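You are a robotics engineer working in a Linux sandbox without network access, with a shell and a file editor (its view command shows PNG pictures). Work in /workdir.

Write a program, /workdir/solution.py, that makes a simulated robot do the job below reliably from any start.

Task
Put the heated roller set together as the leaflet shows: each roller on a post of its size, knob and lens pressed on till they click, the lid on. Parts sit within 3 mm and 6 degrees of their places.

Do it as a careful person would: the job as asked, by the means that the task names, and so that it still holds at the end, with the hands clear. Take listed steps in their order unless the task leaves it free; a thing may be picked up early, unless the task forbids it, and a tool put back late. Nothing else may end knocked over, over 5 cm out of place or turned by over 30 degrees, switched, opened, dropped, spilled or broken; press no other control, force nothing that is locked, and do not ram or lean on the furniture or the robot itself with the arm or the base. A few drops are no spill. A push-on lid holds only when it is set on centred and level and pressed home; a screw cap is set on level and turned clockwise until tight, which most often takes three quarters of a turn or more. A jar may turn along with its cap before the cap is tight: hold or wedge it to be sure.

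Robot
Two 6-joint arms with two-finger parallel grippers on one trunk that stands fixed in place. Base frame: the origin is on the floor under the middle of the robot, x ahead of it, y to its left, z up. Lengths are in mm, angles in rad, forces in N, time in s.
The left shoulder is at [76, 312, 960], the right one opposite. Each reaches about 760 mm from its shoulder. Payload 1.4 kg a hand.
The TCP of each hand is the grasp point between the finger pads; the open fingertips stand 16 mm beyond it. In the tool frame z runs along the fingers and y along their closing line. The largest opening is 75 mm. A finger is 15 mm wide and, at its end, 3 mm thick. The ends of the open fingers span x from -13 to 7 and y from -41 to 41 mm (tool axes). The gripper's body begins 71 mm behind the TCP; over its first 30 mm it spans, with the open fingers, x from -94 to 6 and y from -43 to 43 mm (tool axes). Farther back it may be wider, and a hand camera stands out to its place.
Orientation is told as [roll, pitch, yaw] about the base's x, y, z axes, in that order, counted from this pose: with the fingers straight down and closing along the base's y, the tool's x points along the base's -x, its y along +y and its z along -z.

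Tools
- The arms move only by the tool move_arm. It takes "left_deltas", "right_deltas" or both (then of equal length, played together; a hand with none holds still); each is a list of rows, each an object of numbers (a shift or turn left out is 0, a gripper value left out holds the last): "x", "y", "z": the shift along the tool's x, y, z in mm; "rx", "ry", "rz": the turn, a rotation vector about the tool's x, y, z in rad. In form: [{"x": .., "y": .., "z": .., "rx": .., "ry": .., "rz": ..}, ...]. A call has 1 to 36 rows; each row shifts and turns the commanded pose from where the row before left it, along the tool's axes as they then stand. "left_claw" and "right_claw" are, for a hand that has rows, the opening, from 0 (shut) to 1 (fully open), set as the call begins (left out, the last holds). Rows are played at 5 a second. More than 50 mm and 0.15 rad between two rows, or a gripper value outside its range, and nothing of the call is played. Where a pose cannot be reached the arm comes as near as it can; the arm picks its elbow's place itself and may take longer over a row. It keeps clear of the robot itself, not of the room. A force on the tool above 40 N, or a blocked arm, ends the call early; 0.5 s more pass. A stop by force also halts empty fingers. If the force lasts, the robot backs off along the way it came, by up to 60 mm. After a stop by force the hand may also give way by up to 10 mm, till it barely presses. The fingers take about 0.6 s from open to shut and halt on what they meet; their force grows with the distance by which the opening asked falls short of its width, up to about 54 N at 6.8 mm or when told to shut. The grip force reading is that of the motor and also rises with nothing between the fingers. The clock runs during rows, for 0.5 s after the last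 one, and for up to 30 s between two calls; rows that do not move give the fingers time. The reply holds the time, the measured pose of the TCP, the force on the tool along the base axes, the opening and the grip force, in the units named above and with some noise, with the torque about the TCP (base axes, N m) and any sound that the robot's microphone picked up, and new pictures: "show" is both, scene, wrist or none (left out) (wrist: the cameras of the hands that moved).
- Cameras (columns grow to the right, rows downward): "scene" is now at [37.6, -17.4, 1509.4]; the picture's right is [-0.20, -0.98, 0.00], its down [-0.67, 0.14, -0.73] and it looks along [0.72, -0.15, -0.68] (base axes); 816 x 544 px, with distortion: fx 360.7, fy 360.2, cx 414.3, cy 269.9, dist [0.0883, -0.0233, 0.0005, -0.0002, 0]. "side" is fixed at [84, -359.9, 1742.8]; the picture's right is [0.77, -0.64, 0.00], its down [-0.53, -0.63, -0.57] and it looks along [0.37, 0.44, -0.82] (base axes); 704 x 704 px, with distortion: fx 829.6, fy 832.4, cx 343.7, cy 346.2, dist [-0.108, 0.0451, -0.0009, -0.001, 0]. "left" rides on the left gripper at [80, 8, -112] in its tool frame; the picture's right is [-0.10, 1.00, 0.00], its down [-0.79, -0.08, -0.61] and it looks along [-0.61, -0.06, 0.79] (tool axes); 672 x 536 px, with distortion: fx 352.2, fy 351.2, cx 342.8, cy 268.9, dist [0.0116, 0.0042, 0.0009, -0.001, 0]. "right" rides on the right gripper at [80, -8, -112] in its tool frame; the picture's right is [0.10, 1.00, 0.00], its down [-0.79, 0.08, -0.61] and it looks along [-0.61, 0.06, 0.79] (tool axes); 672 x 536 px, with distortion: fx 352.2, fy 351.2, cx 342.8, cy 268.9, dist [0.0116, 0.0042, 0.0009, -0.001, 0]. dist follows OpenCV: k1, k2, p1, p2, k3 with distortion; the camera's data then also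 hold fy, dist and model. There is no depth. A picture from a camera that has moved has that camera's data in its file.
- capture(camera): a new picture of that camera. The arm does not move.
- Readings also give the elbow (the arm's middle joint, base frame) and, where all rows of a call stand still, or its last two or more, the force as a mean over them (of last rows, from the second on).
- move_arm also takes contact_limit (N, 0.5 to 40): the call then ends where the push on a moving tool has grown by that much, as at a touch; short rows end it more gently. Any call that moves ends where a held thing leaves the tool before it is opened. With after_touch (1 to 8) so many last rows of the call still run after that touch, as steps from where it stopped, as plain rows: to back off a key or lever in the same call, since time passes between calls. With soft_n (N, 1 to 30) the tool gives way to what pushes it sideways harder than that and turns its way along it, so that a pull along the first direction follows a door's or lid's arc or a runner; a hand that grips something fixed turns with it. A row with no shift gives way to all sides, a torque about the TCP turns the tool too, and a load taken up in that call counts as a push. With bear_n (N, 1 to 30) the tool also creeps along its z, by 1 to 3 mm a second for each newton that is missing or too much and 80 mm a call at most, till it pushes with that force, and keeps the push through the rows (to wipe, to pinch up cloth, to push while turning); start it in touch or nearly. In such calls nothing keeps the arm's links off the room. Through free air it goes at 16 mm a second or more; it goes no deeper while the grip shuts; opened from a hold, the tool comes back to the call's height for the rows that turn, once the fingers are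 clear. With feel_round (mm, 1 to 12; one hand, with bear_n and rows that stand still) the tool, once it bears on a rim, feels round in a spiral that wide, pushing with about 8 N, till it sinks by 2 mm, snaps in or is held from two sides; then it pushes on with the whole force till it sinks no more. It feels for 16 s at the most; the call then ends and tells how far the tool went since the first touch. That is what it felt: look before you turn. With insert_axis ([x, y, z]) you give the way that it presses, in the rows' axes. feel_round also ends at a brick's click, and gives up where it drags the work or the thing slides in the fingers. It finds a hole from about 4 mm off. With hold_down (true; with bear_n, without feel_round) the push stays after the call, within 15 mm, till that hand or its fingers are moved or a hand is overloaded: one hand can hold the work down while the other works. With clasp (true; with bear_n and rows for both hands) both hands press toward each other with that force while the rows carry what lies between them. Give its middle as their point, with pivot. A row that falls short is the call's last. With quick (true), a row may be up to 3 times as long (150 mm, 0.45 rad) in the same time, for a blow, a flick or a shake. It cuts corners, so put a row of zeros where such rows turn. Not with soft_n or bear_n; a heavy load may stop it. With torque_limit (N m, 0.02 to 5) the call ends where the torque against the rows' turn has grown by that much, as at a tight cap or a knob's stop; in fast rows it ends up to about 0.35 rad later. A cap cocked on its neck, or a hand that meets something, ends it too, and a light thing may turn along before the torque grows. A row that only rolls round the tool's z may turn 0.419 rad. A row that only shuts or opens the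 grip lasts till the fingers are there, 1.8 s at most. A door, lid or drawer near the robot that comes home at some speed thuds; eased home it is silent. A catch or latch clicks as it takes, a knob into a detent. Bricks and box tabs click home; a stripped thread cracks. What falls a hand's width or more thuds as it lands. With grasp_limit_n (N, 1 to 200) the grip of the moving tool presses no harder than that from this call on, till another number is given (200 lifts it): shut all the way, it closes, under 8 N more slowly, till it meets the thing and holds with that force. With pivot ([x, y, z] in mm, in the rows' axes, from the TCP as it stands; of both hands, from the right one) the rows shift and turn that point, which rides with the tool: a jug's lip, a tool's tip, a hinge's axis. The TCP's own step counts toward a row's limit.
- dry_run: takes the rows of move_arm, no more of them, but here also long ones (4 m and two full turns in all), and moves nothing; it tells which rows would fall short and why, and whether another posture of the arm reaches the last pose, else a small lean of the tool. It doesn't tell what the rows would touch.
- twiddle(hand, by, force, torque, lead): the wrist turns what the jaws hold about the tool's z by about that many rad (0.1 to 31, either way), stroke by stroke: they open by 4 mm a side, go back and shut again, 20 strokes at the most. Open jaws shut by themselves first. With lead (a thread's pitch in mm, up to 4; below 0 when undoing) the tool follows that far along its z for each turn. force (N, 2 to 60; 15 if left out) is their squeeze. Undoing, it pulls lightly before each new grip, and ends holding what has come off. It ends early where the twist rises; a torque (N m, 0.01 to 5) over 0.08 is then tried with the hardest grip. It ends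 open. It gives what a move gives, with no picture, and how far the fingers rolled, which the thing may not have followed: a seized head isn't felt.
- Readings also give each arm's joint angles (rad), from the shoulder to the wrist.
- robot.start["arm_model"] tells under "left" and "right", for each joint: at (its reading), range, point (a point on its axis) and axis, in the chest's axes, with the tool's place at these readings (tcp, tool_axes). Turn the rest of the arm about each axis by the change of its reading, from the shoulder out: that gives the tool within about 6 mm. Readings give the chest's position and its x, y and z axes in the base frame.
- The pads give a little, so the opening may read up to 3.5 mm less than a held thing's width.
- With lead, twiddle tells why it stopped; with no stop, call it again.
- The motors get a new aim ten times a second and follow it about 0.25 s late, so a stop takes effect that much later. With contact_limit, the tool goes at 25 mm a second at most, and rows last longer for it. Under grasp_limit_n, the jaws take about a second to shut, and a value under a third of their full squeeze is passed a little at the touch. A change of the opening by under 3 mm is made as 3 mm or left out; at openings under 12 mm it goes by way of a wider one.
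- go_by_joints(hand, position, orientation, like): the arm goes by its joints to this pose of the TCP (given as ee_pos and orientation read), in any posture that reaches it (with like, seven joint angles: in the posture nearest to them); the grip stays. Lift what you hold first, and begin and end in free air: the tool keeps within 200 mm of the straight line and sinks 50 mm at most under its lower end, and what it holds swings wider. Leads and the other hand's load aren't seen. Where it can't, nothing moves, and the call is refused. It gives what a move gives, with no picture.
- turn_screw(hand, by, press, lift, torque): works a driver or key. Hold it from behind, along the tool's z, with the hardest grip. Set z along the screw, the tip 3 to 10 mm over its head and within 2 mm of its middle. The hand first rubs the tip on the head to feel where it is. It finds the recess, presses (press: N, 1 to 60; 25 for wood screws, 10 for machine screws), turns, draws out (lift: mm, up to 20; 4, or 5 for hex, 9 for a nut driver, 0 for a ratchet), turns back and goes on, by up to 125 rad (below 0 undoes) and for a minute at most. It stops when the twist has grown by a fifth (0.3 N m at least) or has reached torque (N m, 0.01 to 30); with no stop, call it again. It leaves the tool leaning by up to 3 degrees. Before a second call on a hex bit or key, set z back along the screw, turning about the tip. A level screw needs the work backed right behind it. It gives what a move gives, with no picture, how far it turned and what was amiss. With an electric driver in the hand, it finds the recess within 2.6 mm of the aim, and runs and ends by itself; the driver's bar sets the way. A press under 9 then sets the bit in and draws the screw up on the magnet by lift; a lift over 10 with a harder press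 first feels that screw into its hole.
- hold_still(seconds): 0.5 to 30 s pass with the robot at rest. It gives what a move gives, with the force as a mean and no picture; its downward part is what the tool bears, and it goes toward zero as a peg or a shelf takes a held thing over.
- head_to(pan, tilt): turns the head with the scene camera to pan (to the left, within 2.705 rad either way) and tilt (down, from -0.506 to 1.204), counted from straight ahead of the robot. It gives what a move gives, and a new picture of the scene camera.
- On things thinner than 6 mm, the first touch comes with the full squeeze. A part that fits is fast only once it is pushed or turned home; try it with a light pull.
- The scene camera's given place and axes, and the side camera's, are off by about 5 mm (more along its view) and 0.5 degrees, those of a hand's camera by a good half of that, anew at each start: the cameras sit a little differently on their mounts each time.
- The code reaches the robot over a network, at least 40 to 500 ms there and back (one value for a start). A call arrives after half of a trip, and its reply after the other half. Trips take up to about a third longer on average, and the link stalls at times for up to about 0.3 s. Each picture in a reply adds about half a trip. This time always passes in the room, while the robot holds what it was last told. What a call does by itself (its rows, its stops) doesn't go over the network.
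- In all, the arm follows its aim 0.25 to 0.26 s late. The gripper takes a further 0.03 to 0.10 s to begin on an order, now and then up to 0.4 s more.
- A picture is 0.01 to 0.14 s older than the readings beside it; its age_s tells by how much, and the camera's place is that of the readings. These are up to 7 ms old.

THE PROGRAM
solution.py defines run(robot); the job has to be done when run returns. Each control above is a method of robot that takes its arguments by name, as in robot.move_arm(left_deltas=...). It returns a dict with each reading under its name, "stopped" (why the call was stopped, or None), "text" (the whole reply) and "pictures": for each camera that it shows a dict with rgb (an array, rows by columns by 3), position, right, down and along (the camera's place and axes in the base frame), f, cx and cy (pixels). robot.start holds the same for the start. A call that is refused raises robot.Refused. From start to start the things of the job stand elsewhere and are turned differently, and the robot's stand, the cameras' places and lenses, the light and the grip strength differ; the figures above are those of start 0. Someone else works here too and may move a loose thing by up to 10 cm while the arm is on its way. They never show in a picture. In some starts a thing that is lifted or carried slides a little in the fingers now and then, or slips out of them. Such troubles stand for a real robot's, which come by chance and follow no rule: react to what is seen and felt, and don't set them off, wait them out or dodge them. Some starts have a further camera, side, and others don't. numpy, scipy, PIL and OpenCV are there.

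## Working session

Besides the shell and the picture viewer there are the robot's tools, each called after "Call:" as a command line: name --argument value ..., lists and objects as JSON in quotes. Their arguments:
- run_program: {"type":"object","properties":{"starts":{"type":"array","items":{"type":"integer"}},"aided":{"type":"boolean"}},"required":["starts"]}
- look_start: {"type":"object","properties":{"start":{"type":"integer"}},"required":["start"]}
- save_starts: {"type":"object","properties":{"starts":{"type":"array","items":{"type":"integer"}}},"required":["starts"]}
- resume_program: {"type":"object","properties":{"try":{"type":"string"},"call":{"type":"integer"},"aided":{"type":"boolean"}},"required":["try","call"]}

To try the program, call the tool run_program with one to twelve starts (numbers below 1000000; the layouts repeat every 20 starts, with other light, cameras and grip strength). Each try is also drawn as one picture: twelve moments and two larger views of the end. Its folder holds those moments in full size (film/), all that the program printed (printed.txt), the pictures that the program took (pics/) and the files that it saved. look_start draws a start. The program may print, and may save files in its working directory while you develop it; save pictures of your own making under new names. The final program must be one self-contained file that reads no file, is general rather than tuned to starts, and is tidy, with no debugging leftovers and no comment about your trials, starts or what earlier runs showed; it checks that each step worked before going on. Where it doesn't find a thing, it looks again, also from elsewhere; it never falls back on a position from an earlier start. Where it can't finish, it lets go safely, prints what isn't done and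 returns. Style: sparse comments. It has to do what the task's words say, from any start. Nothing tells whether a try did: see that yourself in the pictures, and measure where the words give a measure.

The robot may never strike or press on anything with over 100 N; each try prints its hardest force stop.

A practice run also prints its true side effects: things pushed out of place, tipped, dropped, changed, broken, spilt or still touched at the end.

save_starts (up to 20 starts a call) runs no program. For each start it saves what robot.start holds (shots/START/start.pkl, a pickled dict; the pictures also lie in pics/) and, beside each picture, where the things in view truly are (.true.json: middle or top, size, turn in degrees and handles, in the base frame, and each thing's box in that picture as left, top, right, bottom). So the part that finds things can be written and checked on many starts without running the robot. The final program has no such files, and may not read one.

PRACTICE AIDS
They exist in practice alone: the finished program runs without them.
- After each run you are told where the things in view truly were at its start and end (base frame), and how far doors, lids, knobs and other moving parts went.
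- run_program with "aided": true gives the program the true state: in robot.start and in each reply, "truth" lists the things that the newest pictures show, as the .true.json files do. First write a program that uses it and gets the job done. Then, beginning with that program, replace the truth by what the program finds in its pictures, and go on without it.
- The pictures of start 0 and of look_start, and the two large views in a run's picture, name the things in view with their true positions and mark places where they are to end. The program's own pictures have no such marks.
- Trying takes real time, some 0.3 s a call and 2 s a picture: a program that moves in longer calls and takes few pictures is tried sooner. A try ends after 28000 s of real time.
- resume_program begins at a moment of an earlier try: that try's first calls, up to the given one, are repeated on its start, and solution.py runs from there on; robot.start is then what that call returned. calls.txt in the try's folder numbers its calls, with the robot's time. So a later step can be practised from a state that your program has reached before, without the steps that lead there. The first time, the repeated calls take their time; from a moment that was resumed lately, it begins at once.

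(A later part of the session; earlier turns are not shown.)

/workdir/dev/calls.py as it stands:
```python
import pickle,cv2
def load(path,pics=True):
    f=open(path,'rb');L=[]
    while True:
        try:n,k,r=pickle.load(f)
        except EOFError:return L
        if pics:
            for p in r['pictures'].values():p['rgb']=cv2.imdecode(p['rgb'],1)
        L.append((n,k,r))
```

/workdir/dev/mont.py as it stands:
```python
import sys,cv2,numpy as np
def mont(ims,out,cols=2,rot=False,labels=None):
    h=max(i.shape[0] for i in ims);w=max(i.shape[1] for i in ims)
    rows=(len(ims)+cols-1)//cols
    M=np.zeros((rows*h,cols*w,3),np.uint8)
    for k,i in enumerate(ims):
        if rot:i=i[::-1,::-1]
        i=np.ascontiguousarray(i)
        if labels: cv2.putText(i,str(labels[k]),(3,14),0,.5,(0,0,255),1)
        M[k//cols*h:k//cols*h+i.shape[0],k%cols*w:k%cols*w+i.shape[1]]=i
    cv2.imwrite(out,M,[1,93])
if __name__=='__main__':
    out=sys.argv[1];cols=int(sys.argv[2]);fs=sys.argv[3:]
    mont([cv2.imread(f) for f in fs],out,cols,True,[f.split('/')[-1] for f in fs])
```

```bash
cd /workdir; for s in 2 4; do echo == $s; awk '/^plan lens/{p=1} p' runs/012_start$s/log.txt | cut -c1-230 | head -120; done
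```

```text
== 2
plan lens right 4.4 [24.  12.7 36.8] (array([507.2,  11.5, 753.2]), -11)
    look #154 r [-17.7  -1.7  -0.2] [-1.2 -0.5 -0.8] sma:2/1.0 pin:12/0.2 len:39/0.7 kno:53/0.8 lid:116/0.9
    look #156 r [-17.8  -0.2  -1.7] [-1.3 -0.4 -1. ] sma:1/1.0 pin:12/0.5 len:40/0.9 kno:55/0.7 lid:102/0.9
    align [0.4 1.9 2.9] None
    grasp miss [0.3 0.9 0.7]
    opening 12.5
    look #159 r [-18.4   0.3  -1.5] [-1.2 -0.4 -1.1] pin:10/0.4 len:21/0.9 kno:59/0.7 lid:98/0.8
    look #161 r [-8.5 -7.7 -5. ] [-1.5 -0.3 -1.3] len:20/0.8 lid:87/1.0 | err [ 0.1 -0.6  0.3] tilt 1/0.5
    down [ 3.2 -3.6  0.3] [-0.2 -0.1] [ 0.2 -0.1  4. ]
    look #167 r [-7.5 -6.1 -3.7] [-1.3 -0.  -1.4] hea:9/1.0 sma:6/1.0 len:38/0.8 lid:90/0.9
plan lens left 1.9 [ 20.  -34.9  -8.3] False
    look #170 l [-7.1 15.7 -1.7] [0.2 0.4 0.9] hea:19/0.7 pin:20/0.5 len:38/1.0 kno:13/1.0 lid:37/1.0
    look #172 l [-7.2 16.5 -2.4] [0.2 0.3 1. ] hea:19/0.6 pin:19/0.3 len:41/1.0 lid:21/1.0
    align [ 3.1 -0.2  1.8] None
    grasp miss [0.3 0.6 0.2]
    opening 12.5
    look #175 l [-7.4 15.5 -2.4] [0.3 0.4 0.9] hea:9/0.9 pin:18/0.4 len:20/0.9 kno:9/1.0 lid:23/1.0
    look #177 l [-3.3  6.1 -5.2] [0.8 0.2 1. ] hea:55/1.0 lar:31/1.0 med:29/1.0 sma:8/1.0 sma:52/1.0 pin:17/0.7 len:20/0.6 lid:53/0.8 | err [ 0.6 -0.6 -0.9] tilt 0/0.3
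    look #180 l [-3.3  5.1 -5.9] [0.9 0.1 1. ] hea:50/1.0 med:32/0.9 sma:5/0.8 sma:47/1.0 pin:16/0.9 len:20/0.6 lid:37/0.7 | err [ 1.2 -0.6 -0.4] tilt 1/0.6
    align [-0.8 -0.5  2.2] None
    look #185 l [-2.   5.7 -3.9] [0.7 0.2 1. ] hea:46/1.0 med:28/0.9 sma:4/0.8 sma:44/1.0 pin:16/0.8 len:21/0.6 lid:35/0.6 | err [ 1.3 -0.1 -0.5] tilt 1/1.0
    align [-0.7  1.  -1.9] None
    look #191 l [-1.9  5.5 -3.8] [0.7 0.2 0.9] hea:47/1.0 med:30/1.0 sma:4/0.2 sma:44/1.0 pin:16/0.8 len:23/0.7 lid:37/0.7 | err [ 0.6  0.1 -0.4] tilt 1/0.4
    align [-0.4  0.1 -0.8] None
    down [ 0.6 -1.  -0.7] [ 0.  -0.2] [-3.1  0.5  2. ]
   #196 heard snap
    press 22 [-1.6  0.3 19.6] True
    look #200 l [-2.   7.3 -3.6] [0.7 0.2 0.6] hea:47/0.9 lar:25/0.9 lar:88/1.0 med:15/0.9 med:30/1.0 sma:3/0.0 sma:65/1.0 pin:17/0.7 len:20/1.0 lid:49/0.8
plan knob right 2.1 [48.  19.5 39.5] False
    look #203 r [-13.8  -3.4   3.7] [-1.8 -0.2 -0.5] hea:11/0.5 med:16/0.6 med:11/0.3 sma:19/0.5 sma:45/0.5 pin:31/0.6 kno:65/0.6 lid:225/0.8
    look #205 r [-14.4  -3.9   3.9] [-1.9 -0.2 -0.5] hea:19/0.3 lar:1/0.0 med:11/0.5 med:16/1.0 sma:4/0.8 sma:32/0.8 pin:29/0.6 kno:63/0.5 lid:149/0.7
    align [ 0.2 -1.5  0.5] None
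    grasp miss [-0.5 -0.7 -0.2]
    opening 25.0
    look #208 r [-14.1  -4.    3.2] [-1.8 -0.3 -0.5] hea:19/0.3 med:6/0.5 med:15/1.0 sma:3/0.3 sma:30/0.7 pin:24/0.5 kno:45/0.4 lid:92/1.0
    look #210 r [-6.7 -4.4 -0.9] [-1.5 -0.2 -0.8] hea:37/0.9 lar:2/0.0 lar:32/0.9 med:33/0.7 sma:21/0.9 sma:44/0.5 pin:40/0.1 len:12/0.7 kno:43/0.5 lid:58/0.9 | err [ 0.7  1.5 -0.9] tilt 0/0.3
    look #212 r [-6.2 -1.7 -0.8] [-1.7 -0.2 -1. ] hea:41/0.6 lar:2/0.5 lar:26/0.9 med:27/1.0 sma:12/1.0 sma:28/0.5 pin:36/0.2 len:12/0.8 kno:43/0.5 lid:53/1.0 | err [-0.   1.6 -0.3] tilt 1/0.2
    align [-3.1  2.5  0.1] None
    look #217 r [-6.5 -1.6 -0.5] [-1.7 -0.3 -1. ] hea:40/0.8 lar:2/0.5 lar:28/0.9 med:31/0.9 sma:6/1.0 sma:31/0.7 pin:32/0.2 len:12/0.8 kno:43/0.3 lid:63/1.0 | err [ 0.3  1.1 -0.7] tilt 1/0.8
    align [0.4 0.1 0.6] None
    down [ 0.4  1.8 -0.1] [-0.7 -0.4] [0.4 0.5 5.2]
   #222 STOPPED stopped in row 22 (right hand): the arm was blocked; the commanded pose is now the measured one
   #222 heard snap
    press 22 [-6.  -4.7 23.6] True
    look #226 r [-4.8 -2.9  0.3] [-1.6 -0.1 -1. ] hea:19/0.9 lar:5/0.0 lar:27/0.9 med:20/0.5 med:52/0.7 sma:1/1.0 sma:72/0.7 pin:28/0.1 len:13/0.9 kno:39/0.8 lid:61/1.0
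plan lid right 5.9 [ 52.    2.1 -17.6] (array([552.2, -78.5, 753.6]), -18)
    look #228 r [-12.5   5.8   5.9] [-1.2 -0.4 -0.5] lid:259/0.7
    look #230 r [-10.9   6.7   6.5] [-1.4 -0.3 -0.5] lid:266/0.7
    align [-1.4  1.  -6.1] -0.2
    grasp miss [-1.2 -0.5 -1.7]
    opening 69.4
    look #235 r [-11.    6.9   6.1] [-1.5 -0.3 -0.5] lid:247/0.8
    look #237 r [-12.2   6.4   5.8] [-1.5 -0.4 -0.4] pin:11/0.3 lid:246/0.8 | err [3.  1.3 0.6] tilt 2/1.9
    down [-2.3 -1.3 -0.9] [ 0.2 -0. ] [-0.4  0.4  5.1]
    look #243 r [-11.    5.7   6.6] [-1.8 -0.6 -0.3] pin:16/0.3 lid:254/0.7
plan lid left 1.4 [ 48.  -18.5   2.1] False
    look #246 l [-6.8 15.4  9.7] [-0.5 -0.9  2.7] pin:9/0.1 lid:301/0.6
    look #248 l [-6.6 15.5 10.5] [-0.7 -0.4  3.1] lid:268/0.7
    align [ 6.  -0.  -3.1] -0.2
    look #252 l [-6.2 14.6 10.4] [-0.7 -0.1  3.2] lid:264/0.7
    align [ 0.5 -1.2 -0.6] -0.1
    grasp miss [-0.7  0.2 -1.9]
    opening 69.4
    look #257 l [-7.7 14.6  9.5] [-0.8 -0.2  3.2] lid:233/0.8
    look #260 r [-6.3 -8.1 -2.2] [-1.  -0.7 -0.8] hea:18/0.8 lar:27/0.9 med:8/0.9 med:27/1.0 sma:6/0.2 sma:42/0.9 pin:28/0.5 len:5/0.8 kno:20/0.9 lid:94/0.5 | err [ 8.7  9.7 -7.2] tilt 2/2.4
     took slide_loads 243 283
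    look #267 r [-6.9 -8.2 -2.7] [-1.2 -0.8 -0.9] hea:18/0.8 lar:16/0.9 med:19/0.9 sma:23/1.0 pin:11/0.8 len:5/1.0 kno:20/1.0 lid:126/0.7 | err [0.5 0.9 0. ] tilt 1/1.5
    align [-10.6  -5.4  -7.4] -0.9
    look #273 r [-7.2 -8.1 -3.4] [-1.2 -0.8 -0.9] hea:18/0.8 lar:18/0.8 med:22/0.9 sma:29/1.0 pin:16/0.6 len:6/0.8 kno:20/0.9 lid:111/0.7 | err [0.  0.4 0.1] tilt 3/3.4
    align [-1.8 -1.3 -1.2] -0.1
    look #279 r [-7.4 -8.2 -3.5] [-1.3 -0.8 -0.9] hea:18/0.8 lar:18/0.9 med:3/0.0 med:22/0.9 sma:30/0.9 pin:17/0.6 len:6/0.8 kno:19/1.0 lid:129/0.8 | err [ 0.5 -0.2  0.3] tilt 4/3.7
    align [ 1.3 -1.8 -0.1] 0.2
    look #285 r [-7.3 -8.2 -3.5] [-1.3 -0.7 -0.9] hea:18/0.7 lar:18/0.9 med:22/1.0 sma:27/0.9 pin:15/0.7 len:7/0.9 kno:20/0.9 lid:113/0.7 | err [-0.3 -0.4  0.3] tilt 4/3.8
    align [-2.   0.1 -1. ] 0.1
    look #288 r [-7.2 -8.2 -3.2] [-1.3 -0.8 -0.8] hea:18/0.7 len:7/0.9 kno:20/1.0 lid:174/0.9 | err [ 1.1  1.4 -0.6] tilt 1/0.7
    align [ 0.6 -1.4 -2. ] 0.3
    look #294 r [-7.3 -8.2 -3.4] [-1.3 -0.8 -0.8] hea:18/0.7 len:7/0.9 kno:20/1.0 lid:139/0.8 | err [ 1.8  1.7 -0.1] tilt 1/1.3
    align [-2.2  0.9 -5.5] -0.0
    look #300 r [-7.4 -8.1 -3.5] [-1.3 -0.8 -0.8] hea:18/0.8 len:7/0.7 kno:20/1.0 lid:126/0.8 | err [ 1.7  1.5 -0.3] tilt 1/1.3
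    align [-2.3  0.6 -5.7] 0.0
    look #306 r [-7.4 -8.1 -3.6] [-1.3 -0.8 -0.8] hea:18/0.9 len:7/0.7 kno:20/1.0 lid:125/0.8 | err [ 1.6  2.  -0.3] tilt 1/1.3
    align [-2.4  1.  -5.7] 0.1
    look #312 r [-7.4 -8.  -3.7] [-1.3 -0.9 -0.8] hea:18/0.7 len:7/0.9 kno:20/1.0 lid:127/0.8 | err [ 1.4  1.6 -0.3] tilt 1/1.3
    align [-2.7  0.5 -5.7] 0.0
    look #318 r [-7.3 -8.  -3.6] [-1.2 -0.9 -0.8] hea:18/0.8 len:7/0.9 kno:20/1.0 lid:156/0.8 | err [ 1.4  2.  -0.8] tilt 1/1.3
    align [-2.6  0.8 -5.3] 0.2
Trying again: the left hand could not be lined up.
    look #320 l [-5.9 11.1  3.9] [-0.2  0.6  2.3] lid:245/0.7 | err [-1.7 -3.1  0.9] tilt 2/1.9
    down [ 83.7 137.6 111.2] [-0.6 -2.3] [ 5.6 -0.1 -2.6]
    look #327 l [74.6 16.1 78.9] [-0.4  0.9  2.2] med:34/0.0 med:31/0.0 sma:16/0.0 sma:47/0.0 pin:6/0.0 lid:225/0.2
plan lid left 1.5 [ 52.  -17.4   2.1] False
    look #330 l [74.6 16.1 78.9] [-0.4  0.9  2.2] med:15/0.0 sma:29/0.0 sma:43/0.0 pin:19/0.0 lid:192/0.1
Trying again: the lid is not where it was.
    look #333 r [-9.2 -8.4 -6.5] [-0.9 -0.7 -0.9] lar:36/0.5 lar:35/0.9 med:37/0.0 med:47/0.1 sma:37/0.0 sma:49/0.0 pin:22/0.0 kno:19/0.4
     took turn_camera 104 120
     took move_heater 120 137
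    look #336 l [32.7 12.9 11.1] [-3.8 -2.3  2. ] hea:17/0.0 lar:29/0.7 lar:52/0.5 med:35/0.0 med:53/0.0 sma:27/0.0 sma:53/0.0 pin:22/0.0 len:10/0.4 kno:19/0.1
     took turn_camera 100 128
    look #339 r [-12.   19.4 -23.9] [-1.3  3.3 -4.8] hea:15/0.8 lar:5/0.4 lar:27/0.5 med:37/0.0 med:37/0.0 sma:25/0.0 sma:54/0.0 pin:15/0.0 len:11/0.7 kno:19/0.3
     took turn_camera 99 275
    look #342 l [ 15.2 -26.8 -13.8] [-2.1 -1.6 -3.9] lar:1/1.0 lar:38/0.9 med:41/1.0 med:77/0.8 sma:45/0.1 sma:67/0.3 pin:15/0.0 kno:25/0.4
     took turn_camera 126 190
    look #345 r [ 17.   -7.9 -18.7] [-3.2 -0.  -4.9] hea:16/0.9 lar:2/1.0 lar:54/0.7 med:19/0.9 sma:33/0.0 sma:18/0.0 pin:27/0.0 len:12/0.9 kno:24/0.4
    look #348 l [ 23.4 -22.8 -17.5] [-1.8 -0.1 -3.4] hea:16/0.9 lar:31/0.9 lar:53/0.9 med:7/0.9 med:31/0.9 sma:15/0.0 sma:47/0.2 pin:22/0.0 len:9/1.0 kno:17/0.5
     took turn_camera 102 178
    look #351 r [  4.6 -13.1 -11.5] [-2.8 -0.9 -4.7] hea:15/0.7 lar:31/0.4 lar:44/0.9 med:31/0.0 med:43/0.2 sma:12/0.0 sma:43/0.0 pin:9/0.0 len:10/0.9 kno:13/0.5
    look #354 l [ 25.8 -26.7 -12.5] [ 0.   0.4 -2.2] kno:10/0.6
    look #357 r [  6.7 -10.8 -12.3] [-2.6 -0.9 -4.1] 
    look #360 l [ 40.9   6.4 -26.3] [ 0.8 -0.4 -0.5] hea:15/0.7 lar:34/0.9 lar:49/0.9 med:26/1.0 med:47/0.9 sma:26/0.0 sma:42/0.4 pin:8/0.0 len:10/1.0 kno:5/0.8
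    look #363 r [ 12.3  -1.3 -15.2] [-1.7 -0.8 -2.1] 
     took turn_camera 123 233
    look #366 l [ 18.8  -6.2 -20.6] [-1.3  0.2 -0.1] lar:39/0.9 lar:31/0.8 med:33/0.8 med:49/0.7 sma:39/0.0 sma:56/0.1 pin:25/0.0 kno:20/0.4
    look #369 r [  8.4   6.4 -15. ] [-2.4 -1.1 -2. ] hea:18/0.8 lar:23/0.7 lar:36/0.9 med:33/0.0 med:42/0.1 sma:19/0.0 sma:46/0.0 pin:21/0.0 len:9/0.9 kno:15/0.4
Trying again: the lid was not found.
    look #372 l [ 22.7  -5.6 -15.9] [-2.2  0.6 -0.3] hea:9/0.0 lar:17/0.2 lar:33/0.1 med:43/0.0 med:75/0.3 sma:19/0.0 sma:69/0.2 pin:21/0.0 kno:29/0.4 len:1/1.0
    look #374 l [ 15.6   9.6 -13.8] [-2.   0.5 -0.2] hea:17/0.9 lar:20/0.8 lar:64/0.8 med:4/0.0 med:62/0.5 sma:27/0.3 pin:30/0.0 len:12/0.9 kno:27/0.4
    look #377 r [ 1.3 14.6 -9.9] [-1.8 -1.2 -2.4] hea:16/0.9 lar:26/0.7 lar:34/0.7 med:34/0.0 med:37/0.0 sma:30/0.0 sma:54/0.0 pin:27/0.0 len:12/0.8 kno:18/0.3
     took turn_camera 102 298
    look #380 l [ 13.9 -17.7 -16.4] [-0.7 -1.1 -1.2] lar:1/1.0 lar:48/1.0 med:39/0.9 med:83/0.8 sma:38/0.1 sma:69/0.5 pin:5/0.0 kno:27/0.6
    look #383 r [ 15.3  -1.6 -15.3] [-2.  -0.5 -2.8] hea:16/0.8 lar:36/0.9 med:1/0.0 med:9/0.9 sma:37/0.0 sma:36/0.0 pin:24/0.0 len:10/1.0 kno:21/0.4
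== 4
plan lens right 4.5 [32.  12.5 41.2] (array([505.3,  64.4, 748.7]), -6)
    look #167 r [12.1 -8.2  1.8] [ 0.8  4.  -1.3] sma:11/0.1 pin:10/0.3 len:40/0.6 kno:54/0.8 lid:150/0.9
    look #169 r [10.8 -9.   1.4] [ 1.   4.  -1.3] sma:25/0.2 pin:11/0.1 len:42/0.6 kno:57/0.7 lid:101/0.9
    align [3.8 0.4 2.5] None
    grasp miss [-1.1 -0.4 -0.5]
    opening 12.5
    look #175 r [11.1 -8.3  1. ] [ 1.   3.9 -1.2] sma:11/0.5 pin:17/0.5 len:26/0.4 kno:59/0.6 lid:97/0.9
    look #177 r [ 14.  -16.6   2.1] [ 1.6  4.4 -1.5] med:4/1.0 pin:2/0.5 len:24/0.5 lid:75/0.8 | err [-0.7 -0.2 -0.1] tilt 0/0.7
    down [ 2.2 -1.  -1.2] [-0.3  0. ] [-1.3 -0.9  3.9]
    look #183 r [ 15.8 -16.4   3.7] [ 1.5  4.6 -1.5] hea:19/0.9 lar:6/0.8 lar:9/0.6 med:27/1.0 sma:13/0.9 pin:3/1.0 len:39/0.9 lid:73/0.4
plan lens left 1.9 [ 20.  -29.8  -9.3] False
    look #186 l [ 0.7 -3.3 -2. ] [-0.6 -1.5 -0.3] hea:19/0.8 med:22/1.0 med:34/0.6 sma:21/0.5 sma:73/0.9 pin:4/0.0 len:38/0.9 kno:30/1.0 lid:40/0.9
    look #188 l [ 0.5 -5.1 -1.7] [-0.7 -1.4 -0.1] hea:17/0.7 med:22/1.0 med:30/0.6 sma:16/0.0 sma:60/0.9 len:41/0.9 kno:26/1.0 lid:28/1.0
    align [1.4 1.  0.7] None
    grasp miss [-0.9  0.5 -1.6]
    opening 12.5
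    look #193 l [ 0.4 -3.7 -1.8] [-0.6 -1.4 -0.3] hea:10/0.9 med:16/1.0 med:17/0.7 sma:11/0.0 sma:80/0.7 len:15/0.9 kno:23/1.0 lid:5/1.0
    look #195 l [-0.5 -5.1 -2.4] [-0.4 -1.7 -0.5] hea:57/1.0 lar:5/1.0 med:43/1.0 sma:11/0.5 sma:56/1.0 pin:17/0.6 len:15/0.5 lid:38/0.6 | err [ 0.5 -1.1 -0.4] tilt 1/0.5
    look #197 l [-0.7 -3.6 -2.2] [-0.5 -1.7 -0.7] hea:46/1.0 med:29/1.0 sma:4/0.0 sma:42/1.0 pin:16/0.6 len:15/0.8 lid:30/0.6 | err [ 0.4 -0.7 -0.6] tilt 0/0.3
    align [ 1.5  2.3 -0. ] None
    look #201 l [ 0.7 -3.7 -1. ] [-0.6 -1.6 -0.7] hea:40/1.0 lar:1/1.0 med:24/1.0 sma:39/1.0 pin:16/0.7 len:15/0.9 lid:33/0.8 | err [ 0.4 -1.  -1.4] tilt 1/0.6
    align [-0.6 -0.1 -2.8] None
    down [ 0.6 -0.4  0.4] [-0.1  0.5] [-3.1  0.6  3.6]
    press 22 [-1.3  0.1 19.6] False
    press 28 [-2.5  0.5 25.3] False
   #214 STOPPED stopped in row 21 (left hand): the arm was blocked (hand on something outside); the commanded pose is now the measured one
    press 34 [-2.9  1.2 29.6] False
    look #218 l [ 0.4 -3.7 -0.2] [-0.6 -1.4 -0.7] hea:46/0.9 lar:92/0.9 med:3/1.0 med:13/1.0 sma:38/1.0 pin:15/0.6 len:22/1.0 lid:45/0.9
plan lens left 1.9 [20.  -9.3 -9.2] False
    look #220 l [-0.2 -3.2 -0.9] [-0.5 -1.5 -0.8] hea:46/0.9 lar:100/0.9 med:4/1.0 med:15/0.9 sma:40/1.0 pin:15/0.7 len:22/1.0 lid:45/0.9
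    look #222 l [-0.3 -3.4 -1.6] [-0.6 -1.6 -0.8] hea:49/0.9 lar:59/1.0 med:3/1.0 med:9/1.0 sma:33/1.0 pin:14/0.6 len:24/0.9 lid:40/0.9
    align [-3.1  0.  -4. ] None
    grasp miss [ 0.2  0.5 -1.1]
    opening 12.5
    look #228 l [ 0.2 -4.6 -2.1] [-0.6 -1.5 -0.8] hea:50/1.0 lar:5/0.0 med:32/1.0 sma:7/0.6 sma:46/1.0 pin:17/0.7 len:18/0.0 lid:31/1.0
     took slide_loads 281 301
    look #230 l [-0.  -5.7 -1.7] [-0.6 -1.6 -0.6] hea:57/1.0 lar:32/1.0 med:38/1.0 sma:10/0.8 sma:63/1.0 pin:17/0.5 len:19/0.5 lid:47/0.9 | err [ 0.5 -0.3 -0.1] tilt 1/8.3
    look #237 l [-0.1 -3.5 -1.1] [-0.8 -1.6 -0.9] hea:45/1.0 lar:6/1.0 med:26/1.0 sma:44/1.0 pin:17/0.8 len:19/0.8 lid:33/0.9 | err [ 0.9  0.7 -0.3] tilt 8/1.7
    align [ 1.7  1.4 -1.7] None
    look #243 l [-0.4 -3.7 -1.2] [-0.6 -1.7 -0.9] hea:46/1.0 lar:4/1.0 med:23/1.0 sma:39/1.0 pin:17/0.8 len:19/0.8 lid:35/0.9 | err [ 0.1 -0.2  0.7] tilt 7/2.5
    align [ 0.9 -0.6 -0.7] None
    look #249 l [ 0.1 -4.5  0.3] [-0.6 -1.5 -0.8] hea:41/1.0 lar:6/1.0 med:20/0.9 sma:35/1.0 pin:17/0.8 len:18/0.8 lid:34/0.9 | err [-0.3  0.1  0.7] tilt 8/2.6
    align [-1.6 -0.2 -3.7] None
    look #255 l [ 0.3 -4.8  0.3] [-0.6 -1.5 -0.8] hea:43/1.0 lar:6/1.0 med:22/1.0 sma:37/1.0 pin:17/0.8 len:18/0.8 lid:35/0.9 | err [-0.2 -0.   1. ] tilt 8/2.5
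    align [-0.5 -0.4 -1.4] None
    down [-0.2 -0.7  0.7] [-0.3  0.6] [ 1.5 -0.   4.9]
    press 22 [-2.1  0.3 19.6] False
    press 28 [-2.9  0.8 25.4] False
   #266 heard snap
    look #268 l [ 0.4 -3.9  1. ] [-0.6 -1.5 -0.9] hea:46/0.9 lar:4/0.5 lar:101/0.9 med:8/0.8 med:27/1.0 sma:52/0.9 pin:17/0.9 len:21/1.0 lid:58/0.9
plan knob right 1.8 [44.  19.5 39.4] False
    look #271 r [ 14.3 -11.6   5. ] [ 1.1  4.  -1.5] hea:19/0.7 lar:6/0.5 med:20/0.5 med:27/0.7 sma:20/0.5 sma:50/0.6 pin:29/0.8 kno:63/0.7 lid:219/0.7
    look #273 r [13.5 -8.7  3.5] [ 1.1  4.  -1.7] hea:18/0.5 lar:2/0.5 med:4/1.0 med:18/0.9 sma:35/0.6 pin:10/0.7 kno:65/0.4 lid:122/0.7
    align [-0.1  2.7 -1.6] None
    grasp miss [ 0.6 -0.5 -1. ]
    opening 24.9
    look #277 r [13.2 -8.7  2.8] [ 1.1  3.9 -1.7] hea:18/0.5 lar:1/0.0 med:6/0.7 med:17/0.9 sma:2/0.0 sma:29/0.6 pin:17/0.7 kno:44/0.3 lid:90/0.9
    look #279 r [ 17.3 -17.9   4.2] [ 1.7  4.2 -2.1] hea:38/0.8 lar:10/0.0 lar:30/0.9 med:19/0.0 med:30/0.9 sma:7/1.0 sma:48/0.5 pin:40/0.3 len:13/0.8 kno:44/0.5 lid:51/0.5 | err [-0.   0.8 -0.4] tilt 1/0.9
    look #282 r [ 17.1 -19.7   3.2] [ 1.8  4.2 -2. ] hea:36/0.9 lar:5/0.0 lar:25/1.0 med:30/0.7 sma:7/1.0 sma:35/0.4 pin:32/0.2 len:13/1.0 kno:44/0.6 lid:38/1.0 | err [-0.3  0.9 -0.2] tilt 1/1.2
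    align [-0.5 -2.   1.1] None
    look #288 r [ 18.7 -19.8   3.8] [ 1.7  4.3 -2. ] hea:32/0.7 lar:3/0.3 lar:23/1.0 med:31/0.7 sma:10/1.0 sma:37/0.7 pin:32/0.2 len:13/0.8 kno:45/0.7 | err [-0.1  0.8  0.1] tilt 2/1.7
    align [-0.3  0.9 -3.6] None
    down [ 0.6 -1.6 -1.8] [ 0.5 -0.2] [-4.7 -3.7  4.3]
   #293 STOPPED stopped in row 22 (right hand): the arm was blocked; the commanded pose is now the measured one
   #293 heard snap
    press 22 [-5.6 -3.8 22.3] True
    look #297 r [ 19.  -18.3   4.6] [ 1.6  4.4 -2. ] hea:20/0.9 lar:22/0.0 lar:15/1.0 med:14/0.0 med:45/0.6 sma:3/1.0 sma:49/0.6 pin:29/0.1 len:12/0.7 kno:42/0.8 lid:38/1.0
plan lid right 5.6 [ 44.   -0.7 -17.7] (array([520.3, -70.6, 748.8]), -18)
    look #299 r [ 11.5 -13.    5.3] [ 2.2  3.3 -3.1] lid:287/0.8
    look #301 r [ 12.9 -13.1   6.3] [ 2.2  3.3 -3.2] lid:256/0.8
    align [-1.2  4.3 -3.6] -0.4
    look #307 r [ 12.8 -12.8   6.9] [ 2.2  3.3 -3.2] lid:258/0.7
    align [-2.  -1.3 -6.7] 0.3
    grasp miss [ 0.3  0.1 -3.1]
    opening 69.4
    look #311 r [ 10.7 -12.5   5.6] [ 2.2  3.2 -3.1] lid:230/0.7
    look #313 r [  6.8 -20.4   9.3] [ 2.2  2.2 -3.3] sma:5/0.4 pin:21/0.5 lid:230/0.7 | err [-4.4 -0.8 -3.7] tilt 3/1.5
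    down [-7.5 -5.  -0.8] [1.4 0.3] [-2.3 -1.3  4.9]
    look #319 r [  6.1 -19.    7.8] [ 3.3  1.6 -4.1] sma:4/0.8 pin:17/0.4 lid:291/0.8
plan lid left 1.3 [ 44.  -18.9  -0.8] False
    look #322 l [ 4.2 -7.3 -5.6] [-0.3 -1.5 -0.4] pin:16/0.2 lid:294/0.9
    look #324 l [ 3.7 -6.7 -4.8] [-0.5 -1.5 -0.3] pin:15/0.5 lid:254/0.7
    align [-0.3  0.3 -8.3] -0.3
    grasp miss [ 0.6 -0.2  1.5]
    opening 69.4
    look #327 l [ 3.7 -6.8 -4.8] [-0.5 -1.5 -0.4] pin:15/0.5 lid:231/0.7
    look #330 r [ 13.8 -13.2   0.7] [ 0.7  4.1 -0.6] hea:18/0.8 lar:23/0.9 med:6/1.0 med:23/0.9 sma:5/0.0 sma:32/0.9 pin:19/0.6 len:9/1.0 kno:21/1.0 lid:99/0.6 | err [ 5.9 13.2 -7. ] tilt 2/2.3
     took slide_loads 275 296
    look #337 r [ 14.2 -13.3   1.2] [ 0.6  4.  -0.6] hea:18/0.9 lar:15/1.0 med:19/1.0 sma:21/1.0 pin:7/0.7 len:9/0.9 kno:20/1.0 lid:156/0.6 | err [ 5.   5.9 -3.1] tilt 2/2.3
    align [ -1.7  -0.5 -19.5] -1.1
    look #343 r [ 14.  -13.6   1.2] [ 0.6  4.  -0.6] hea:18/0.8 lar:15/1.0 med:18/0.9 sma:18/0.9 pin:6/0.5 len:9/0.8 kno:20/0.9 lid:158/0.6 | err [ 4.4  6.7 -2.5] tilt 2/2.6
    align [ -3.4  -0.2 -20.9] 0.1
    look #349 r [ 13.9 -13.6   1.1] [ 0.6  4.  -0.6] hea:18/0.7 lar:15/1.0 med:18/0.9 sma:18/0.9 pin:7/0.6 len:9/0.9 kno:20/1.0 lid:159/0.6 | err [ 4.   5.2 -3.4] tilt 2/2.7
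    align [ -3.8  -0.6 -20.8] 0.1
    look #355 r [ 14.1 -13.5   1.3] [ 0.6  4.  -0.6] hea:18/0.8 lar:15/0.9 med:17/1.0 sma:18/1.0 pin:7/0.9 len:9/1.0 kno:21/1.0 lid:159/0.6 | err [ 2.9  5.3 -3.3] tilt 2/2.8
    align [ -3.9  -0.3 -20.7] 0.1
    look #361 r [ 14.  -13.4   1.2] [ 0.6  4.  -0.6] hea:18/0.8 lar:15/1.0 med:17/0.9 sma:18/1.0 pin:7/0.6 len:9/0.9 kno:21/1.0 lid:162/0.6 | err [ 2.6  4.8 -2.4] tilt 2/2.9
    align [ -4.1   0.2 -20.7] 0.0
    look #367 r [ 13.9 -13.3   1.2] [ 0.6  4.  -0.6] hea:18/0.8 lar:15/1.0 med:17/0.9 sma:17/0.9 pin:6/0.7 len:9/1.0 kno:21/0.9 lid:162/0.6 | err [ 3.9  5.4 -2.7] tilt 2/3.0
    align [ -3.8   1.  -21.1] -0.1
Trying again: the left hand could not be lined up.
    look #369 l [-0.6 -2.3  1.4] [-0.8 -1.1 -0.4] lid:237/0.7 | err [ 2.7 -0.7 -1. ] tilt 5/5.0
    down [ 99.7 229.4 215. ] [ 0.5 -5.8] [ 0.  -0.4 -1.8]
    look #376 l [150.4   1.5 164.8] [-0.8 -0.5 -0.7] lar:22/0.0 lar:42/0.0 med:31/0.0 med:28/0.0 sma:26/0.0 sma:22/0.0 pin:11/0.0 lid:178/0.1
Trying again: no hand can take the lid to its place.
Trying again: no hand can take the lid to its place.
Trying again: no hand can take the lid to its place.
Trying again: no hand can take the lid to its place.
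Stopped: the lid could not be put in its place.
Not done: lid.
calls 379 clock 867.1 real 1410 cpu 153
```

```bash
cd /workdir; cat dev/q.py; cat dev/m.py; cat dev/ed.py; cat dev/mk.sh; python3 dev/q.py 012_start4 left 326 372 lid | cut -c1-250
```

```text
import sys,numpy as np
sys.path.insert(0,'/workdir/dev')
from calls import load
np.set_printoptions(precision=1,suppress=True,linewidth=200)
L=load(f'/workdir/runs/{sys.argv[1]}/calls.pkl',False);s=sys.argv[2];name=sys.argv[5] if len(sys.argv)>5 else 'xx'
for i in range(int(sys.argv[3]),int(sys.argv[4])+1):
    n,k,r=L[i];q=np.array(r[s+'_joint angles'])[[0,1,3,4,5,6]];q0=np.array(L[i-1][2][s+'_joint angles'])[[0,1,3,4,5,6]]
    t=[(x['centre'],x['tilt'],x['foot_top_z']) for x in r.get('truth',[]) if any(w in x['name'] for w in name.split(','))]
    print(i,r['clock'],len(k.get(s+'_deltas',[])),'P' if r['pictures'] else ' ',np.array(r[s+'_ee_pos']),((q-q0)*1000).round().astype(int),r[s+'_opening'],np.array(r.get(s+'_mean force',[0])),r.get('heard',''),'STOP' if r['stopped'] else '',t)
import sys,cv2
sys.path.insert(0,'/workdir/dev')
from mont import mont
d=sys.argv[1];ns=sys.argv[2:]
ims=[cv2.imread(f'/workdir/runs/{d}/o{int(n):03d}.jpg') for n in ns]
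ims=[i[:600,110:900] if i.shape[1]==1008 else i[::-1,::-1] for i in ims]
mont(ims,'/workdir/v/a.jpg',2,True,ns)
def sub(f,a,b,cnt=1):
    f='/workdir/src/'+f;s=open(f).read();assert s.count(a)>=1,(f,a);open(f,'w').write(s.replace(a,b,cnt))
def cut(f,a,b,new):
    f='/workdir/src/'+f;s=open(f).read();i=s.index(a);j=s.index(b,i) if b else len(s);open(f,'w').write(s[:i]+new+s[j:])
#!/bin/sh
cd /workdir; cat src/[a-y]_*.py $1 src/z_dev.py > solution.py; python3 -m py_compile solution.py
326 760.2 6   [519.1 -69.8 840.2] [ 0  0  0 -2  0 -1] 69.4 [-1.2  1.2  2. ]   [([525.0, -71.0, 793.0], 0, [748.0, 838.0])]
327 761.1 1 P [519.1 -69.9 840.2] [0 0 0 0 0 0] 69.4 [-2.1  2.3  2.3]   [([525.0, -71.0, 793.0], 0, [748.0, 838.0])]
328 766.5 21   [653.5 170.3 949.7] [-486   93 -623  538 -107 -119] 69.4 [-5.6  1.5 -2.5]   [([657.0, 170.0, 904.0], 2, [857.0, 951.0])]
329 771.7 0   [653.6 170.2 949.8] [ 0  1 -2  0  0  0] 69.4 [-5.8  1.4 -2.6]   [([658.0, 170.0, 904.0], 2, [857.0, 951.0])]
330 772.6 0 P [653.6 170.2 949.8] [0 0 0 0 0 0] 69.4 [-5.6  1.6 -2.8]   [([658.0, 170.0, 904.0], 2, [857.0, 951.0])]
331 775.6 6   [647.1 154.  932.7] [  34  -54  169 -119   21   26] 69.4 [ 7.4 -1.3 -0.7]   [([651.0, 154.0, 885.0], 2, [838.0, 932.0])]
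332 777.0 3   [646.2 152.7 929.9] [  0   0   9  -1 -12 -14] 69.4 [ 3.3 -0.5 -1.1]   [([650.0, 154.0, 884.0], 2, [837.0, 931.0])]
333 778.3 3   [646.1 152.5 930. ] [ 0  0  0 -2  0  2] 69.4 [ 2.4  0.1 -0.9]   [([650.0, 154.0, 884.0], 2, [837.0, 931.0])]
334 779.6 3   [646.1 152.3 929.9] [ 0  0 -2  2 -2  2] 69.4 [-0.2  0.8 -1.8]   [([650.0, 153.0, 884.0], 2, [837.0, 931.0])]
335 780.9 3   [645.9 151.9 930. ] [0 2 0 0 0 0] 69.4 [-0.7  1.1 -2.3]   [([650.0, 153.0, 884.0], 2, [837.0, 931.0])]
336 782.3 3   [645.8 151.7 930.1] [ 0 -2  0  0  0  1] 69.4 [ 0.2  0.8 -2. ]   [([650.0, 153.0, 884.0], 2, [837.0, 931.0])]
337 783.2 0 P [645.8 151.6 930.2] [ 0  0  0  0 -2  0] 69.4 [ 0.5  1.1 -1.7]   [([650.0, 153.0, 884.0], 2, [837.0, 931.0])]
338 786.0 3   [645.  152.  929.7] [  0   2  -1   5  -5 -22] 69.4 [-1.2  1.1 -2.2]   [([649.0, 153.0, 884.0], 2, [836.0, 931.0])]
339 787.4 3   [644.5 151.6 928.9] [ 0 -2  7 -5 -2  2] 69.4 [ 4.6 -1.1 -0.1]   [([649.0, 153.0, 883.0], 2, [835.0, 930.0])]
340 788.7 3   [645.1 152.4 929.3] [ 0 -2  0  0  6  5] 69.4 [ 4.7 -0.4 -0.8]   [([649.0, 153.0, 883.0], 2, [835.0, 930.0])]
341 790.0 3   [644.6 151.9 928.8] [  0   2  -2   1  -7 -11] 69.4 [ 0.1  0.6 -1.9]   [([649.0, 153.0, 882.0], 2, [834.0, 930.0])]
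342 791.3 3   [644.7 152.2 929. ] [ 0 -2  2  0  5  7] 69.4 [ 4.1 -0.4 -0.5]   [([649.0, 153.0, 882.0], 2, [835.0, 930.0])]
343 792.2 0 P [644.7 152.2 929. ] [ 0  0  0 -1  0  0] 69.4 [ 4.8 -0.4 -0.2]   [([649.0, 152.0, 882.0], 2, [835.0, 930.0])]
344 794.9 3   [644.8 152.1 929.1] [1 2 0 0 2 4] 69.4 [ 2.1  0.2 -1.6]   [([649.0, 152.0, 883.0], 2, [835.0, 930.0])]
345 796.2 3   [644.9 152.2 929.2] [ 0  0  0  0  0 -2] 69.4 [ 1.2  0.3 -2.1]   [([649.0, 152.0, 883.0], 2, [835.0, 930.0])]
346 797.5 3   [644.7 152.1 929.1] [ 0  0  0  1  0 -2] 69.4 [ 1.5  0.8 -1.8]   [([649.0, 152.0, 883.0], 2, [835.0, 930.0])]
347 798.9 3   [644.7 152.3 929.1] [ 0  0 -2  0  0 -1] 69.4 [ 0.8  0.1 -2.2]   [([649.0, 152.0, 883.0], 2, [835.0, 930.0])]
348 800.2 3   [644.6 152.1 929.1] [ 0 -2  2  0  1 -2] 69.4 [ 4.1 -0.5 -0.9]   [([649.0, 153.0, 883.0], 2, [835.0, 930.0])]
349 801.1 0 P [644.6 152.1 929. ] [0 0 0 0 0 0] 69.4 [ 4.2 -0.5 -0.6]   [([649.0, 153.0, 883.0], 2, [835.0, 930.0])]
350 803.8 3   [644.5 152.1 928.9] [0 2 0 0 0 0] 69.4 [ 1.6  0.2 -1.3]   [([649.0, 153.0, 883.0], 2, [835.0, 931.0])]
351 805.1 3   [644.6 152.1 929.1] [ 0 -2  0  0  2  2] 69.4 [ 3.6 -0.3 -1.3]   [([649.0, 153.0, 883.0], 2, [835.0, 931.0])]
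352 806.4 3   [644.5 152.2 929. ] [0 0 0 0 0 0] 69.4 [ 3.8 -0.6 -1.4]   [([649.0, 153.0, 883.0], 2, [835.0, 931.0])]
353 807.8 3   [644.5 152.2 929. ] [0 0 0 0 2 0] 69.4 [ 3.7 -0.1 -1.2]   [([649.0, 153.0, 883.0], 2, [835.0, 931.0])]
354 809.1 3   [644.5 152.3 929. ] [ 2  0  1  0  2 -2] 69.4 [ 2.8 -0.3 -1.5]   [([649.0, 153.0, 883.0], 2, [834.0, 931.0])]
355 810.0 0 P [644.5 152.4 929. ] [ 0  0  0  0  0 -2] 69.4 [ 3.6 -0.6 -1.1]   [([649.0, 153.0, 883.0], 2, [834.0, 931.0])]
356 812.7 3   [644.4 152.8 929.1] [0 0 0 0 1 0] 69.4 [ 4.3 -1.2 -0.9]   [([649.0, 153.0, 883.0], 2, [834.0, 931.0])]
357 814.0 3   [644.3 152.8 929.1] [0 0 2 0 2 0] 69.4 [ 4.9 -1.1 -0.7]   [([649.0, 153.0, 883.0], 2, [834.0, 931.0])]
358 815.3 3   [644.3 152.9 929.1] [ 0  0  0 -1  0  0] 69.4 [ 5.6 -1.1 -0.4]   [([649.0, 153.0, 883.0], 2, [834.0, 931.0])]
359 816.7 3   [644.3 153.  929.1] [0 0 0 0 2 0] 69.4 [ 5.5 -1.1 -0.4]   [([649.0, 154.0, 882.0], 2, [834.0, 931.0])]
360 818.0 3   [644.3 153.1 929.1] [ 0 -1  0  0  0  0] 69.4 [ 5.8 -1.4 -0.5]   [([649.0, 154.0, 882.0], 2, [834.0, 931.0])]
361 818.9 0 P [644.3 153.1 929.1] [0 0 0 0 0 0] 69.4 [ 5.3 -1.3 -0.8]   [([649.0, 154.0, 882.0], 2, [834.0, 931.0])]
362 821.6 3   [644.3 153.1 929. ] [0 0 0 0 2 0] 69.4 [ 4.7 -1.  -0.6]   [([649.0, 154.0, 882.0], 2, [834.0, 931.0])]
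363 822.9 3   [644.2 153.2 928.9] [ 0  0  2  0  0 -2] 69.4 [ 5.8 -1.1 -0.1]   [([648.0, 154.0, 882.0], 2, [833.0, 931.0])]
364 824.4 3   [644.6 153.8 928.7] [ 0  0  0  0  0 -1] 69.4 [ 4.1 -1.2 -0.7]   [([648.0, 154.0, 882.0], 2, [833.0, 931.0])]
365 825.7 3   [644.6 153.8 928.7] [0 0 0 0 1 0] 69.4 [ 2.9 -0.4 -1.3]   [([648.0, 154.0, 882.0], 2, [833.0, 931.0])]
366 827.0 3   [644.6 153.9 928.7] [0 0 0 0 0 0] 69.4 [ 3.  -0.4 -1.1]   [([648.0, 154.0, 882.0], 2, [833.0, 931.0])]
367 827.9 0 P [644.6 154.  928.7] [0 0 0 0 2 0] 69.4 [ 3.3 -0.4 -1.2]   [([648.0, 154.0, 882.0], 2, [833.0, 931.0])]
368 832.6 21   [583.1  64.  942.3] [ 171 -173  255  -88  -68 -137] 69.4 [0]   [([589.0, 69.0, 894.0], 5, [840.0, 949.0])]
369 833.5 1 P [583.3  63.8 942.5] [ 2  0  0 -1  2 -1] 69.4 [ 8.5  1.6 -2.4]   [([589.0, 69.0, 894.0], 5, [840.0, 949.0])]
370 835.9 36   [ 606.5  147.6 1088.2] [-138  108 -746  513   45    5] 69.4 [0]   [([617.0, 149.0, 1045.0], 7, [988.0, 1103.0])]
371 837.0 36   [ 595.9  152.6 1046.4] [-4 37 42 64  2  5] 69.4 [0]   [([600.0, 154.0, 1000.0], 6, [943.0, 1057.0])]
372 838.2 9   [ 598.1  153.  1056.9] [ -3  -5 -22  -5   0   4] 69.4 [0]   [([603.0, 152.0, 1012.0], 5, [957.0, 1066.0])]
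```

```bash
cd /workdir; python3 dev/m.py 012_start4 330 337 343 367
```

```text
(no output)
```

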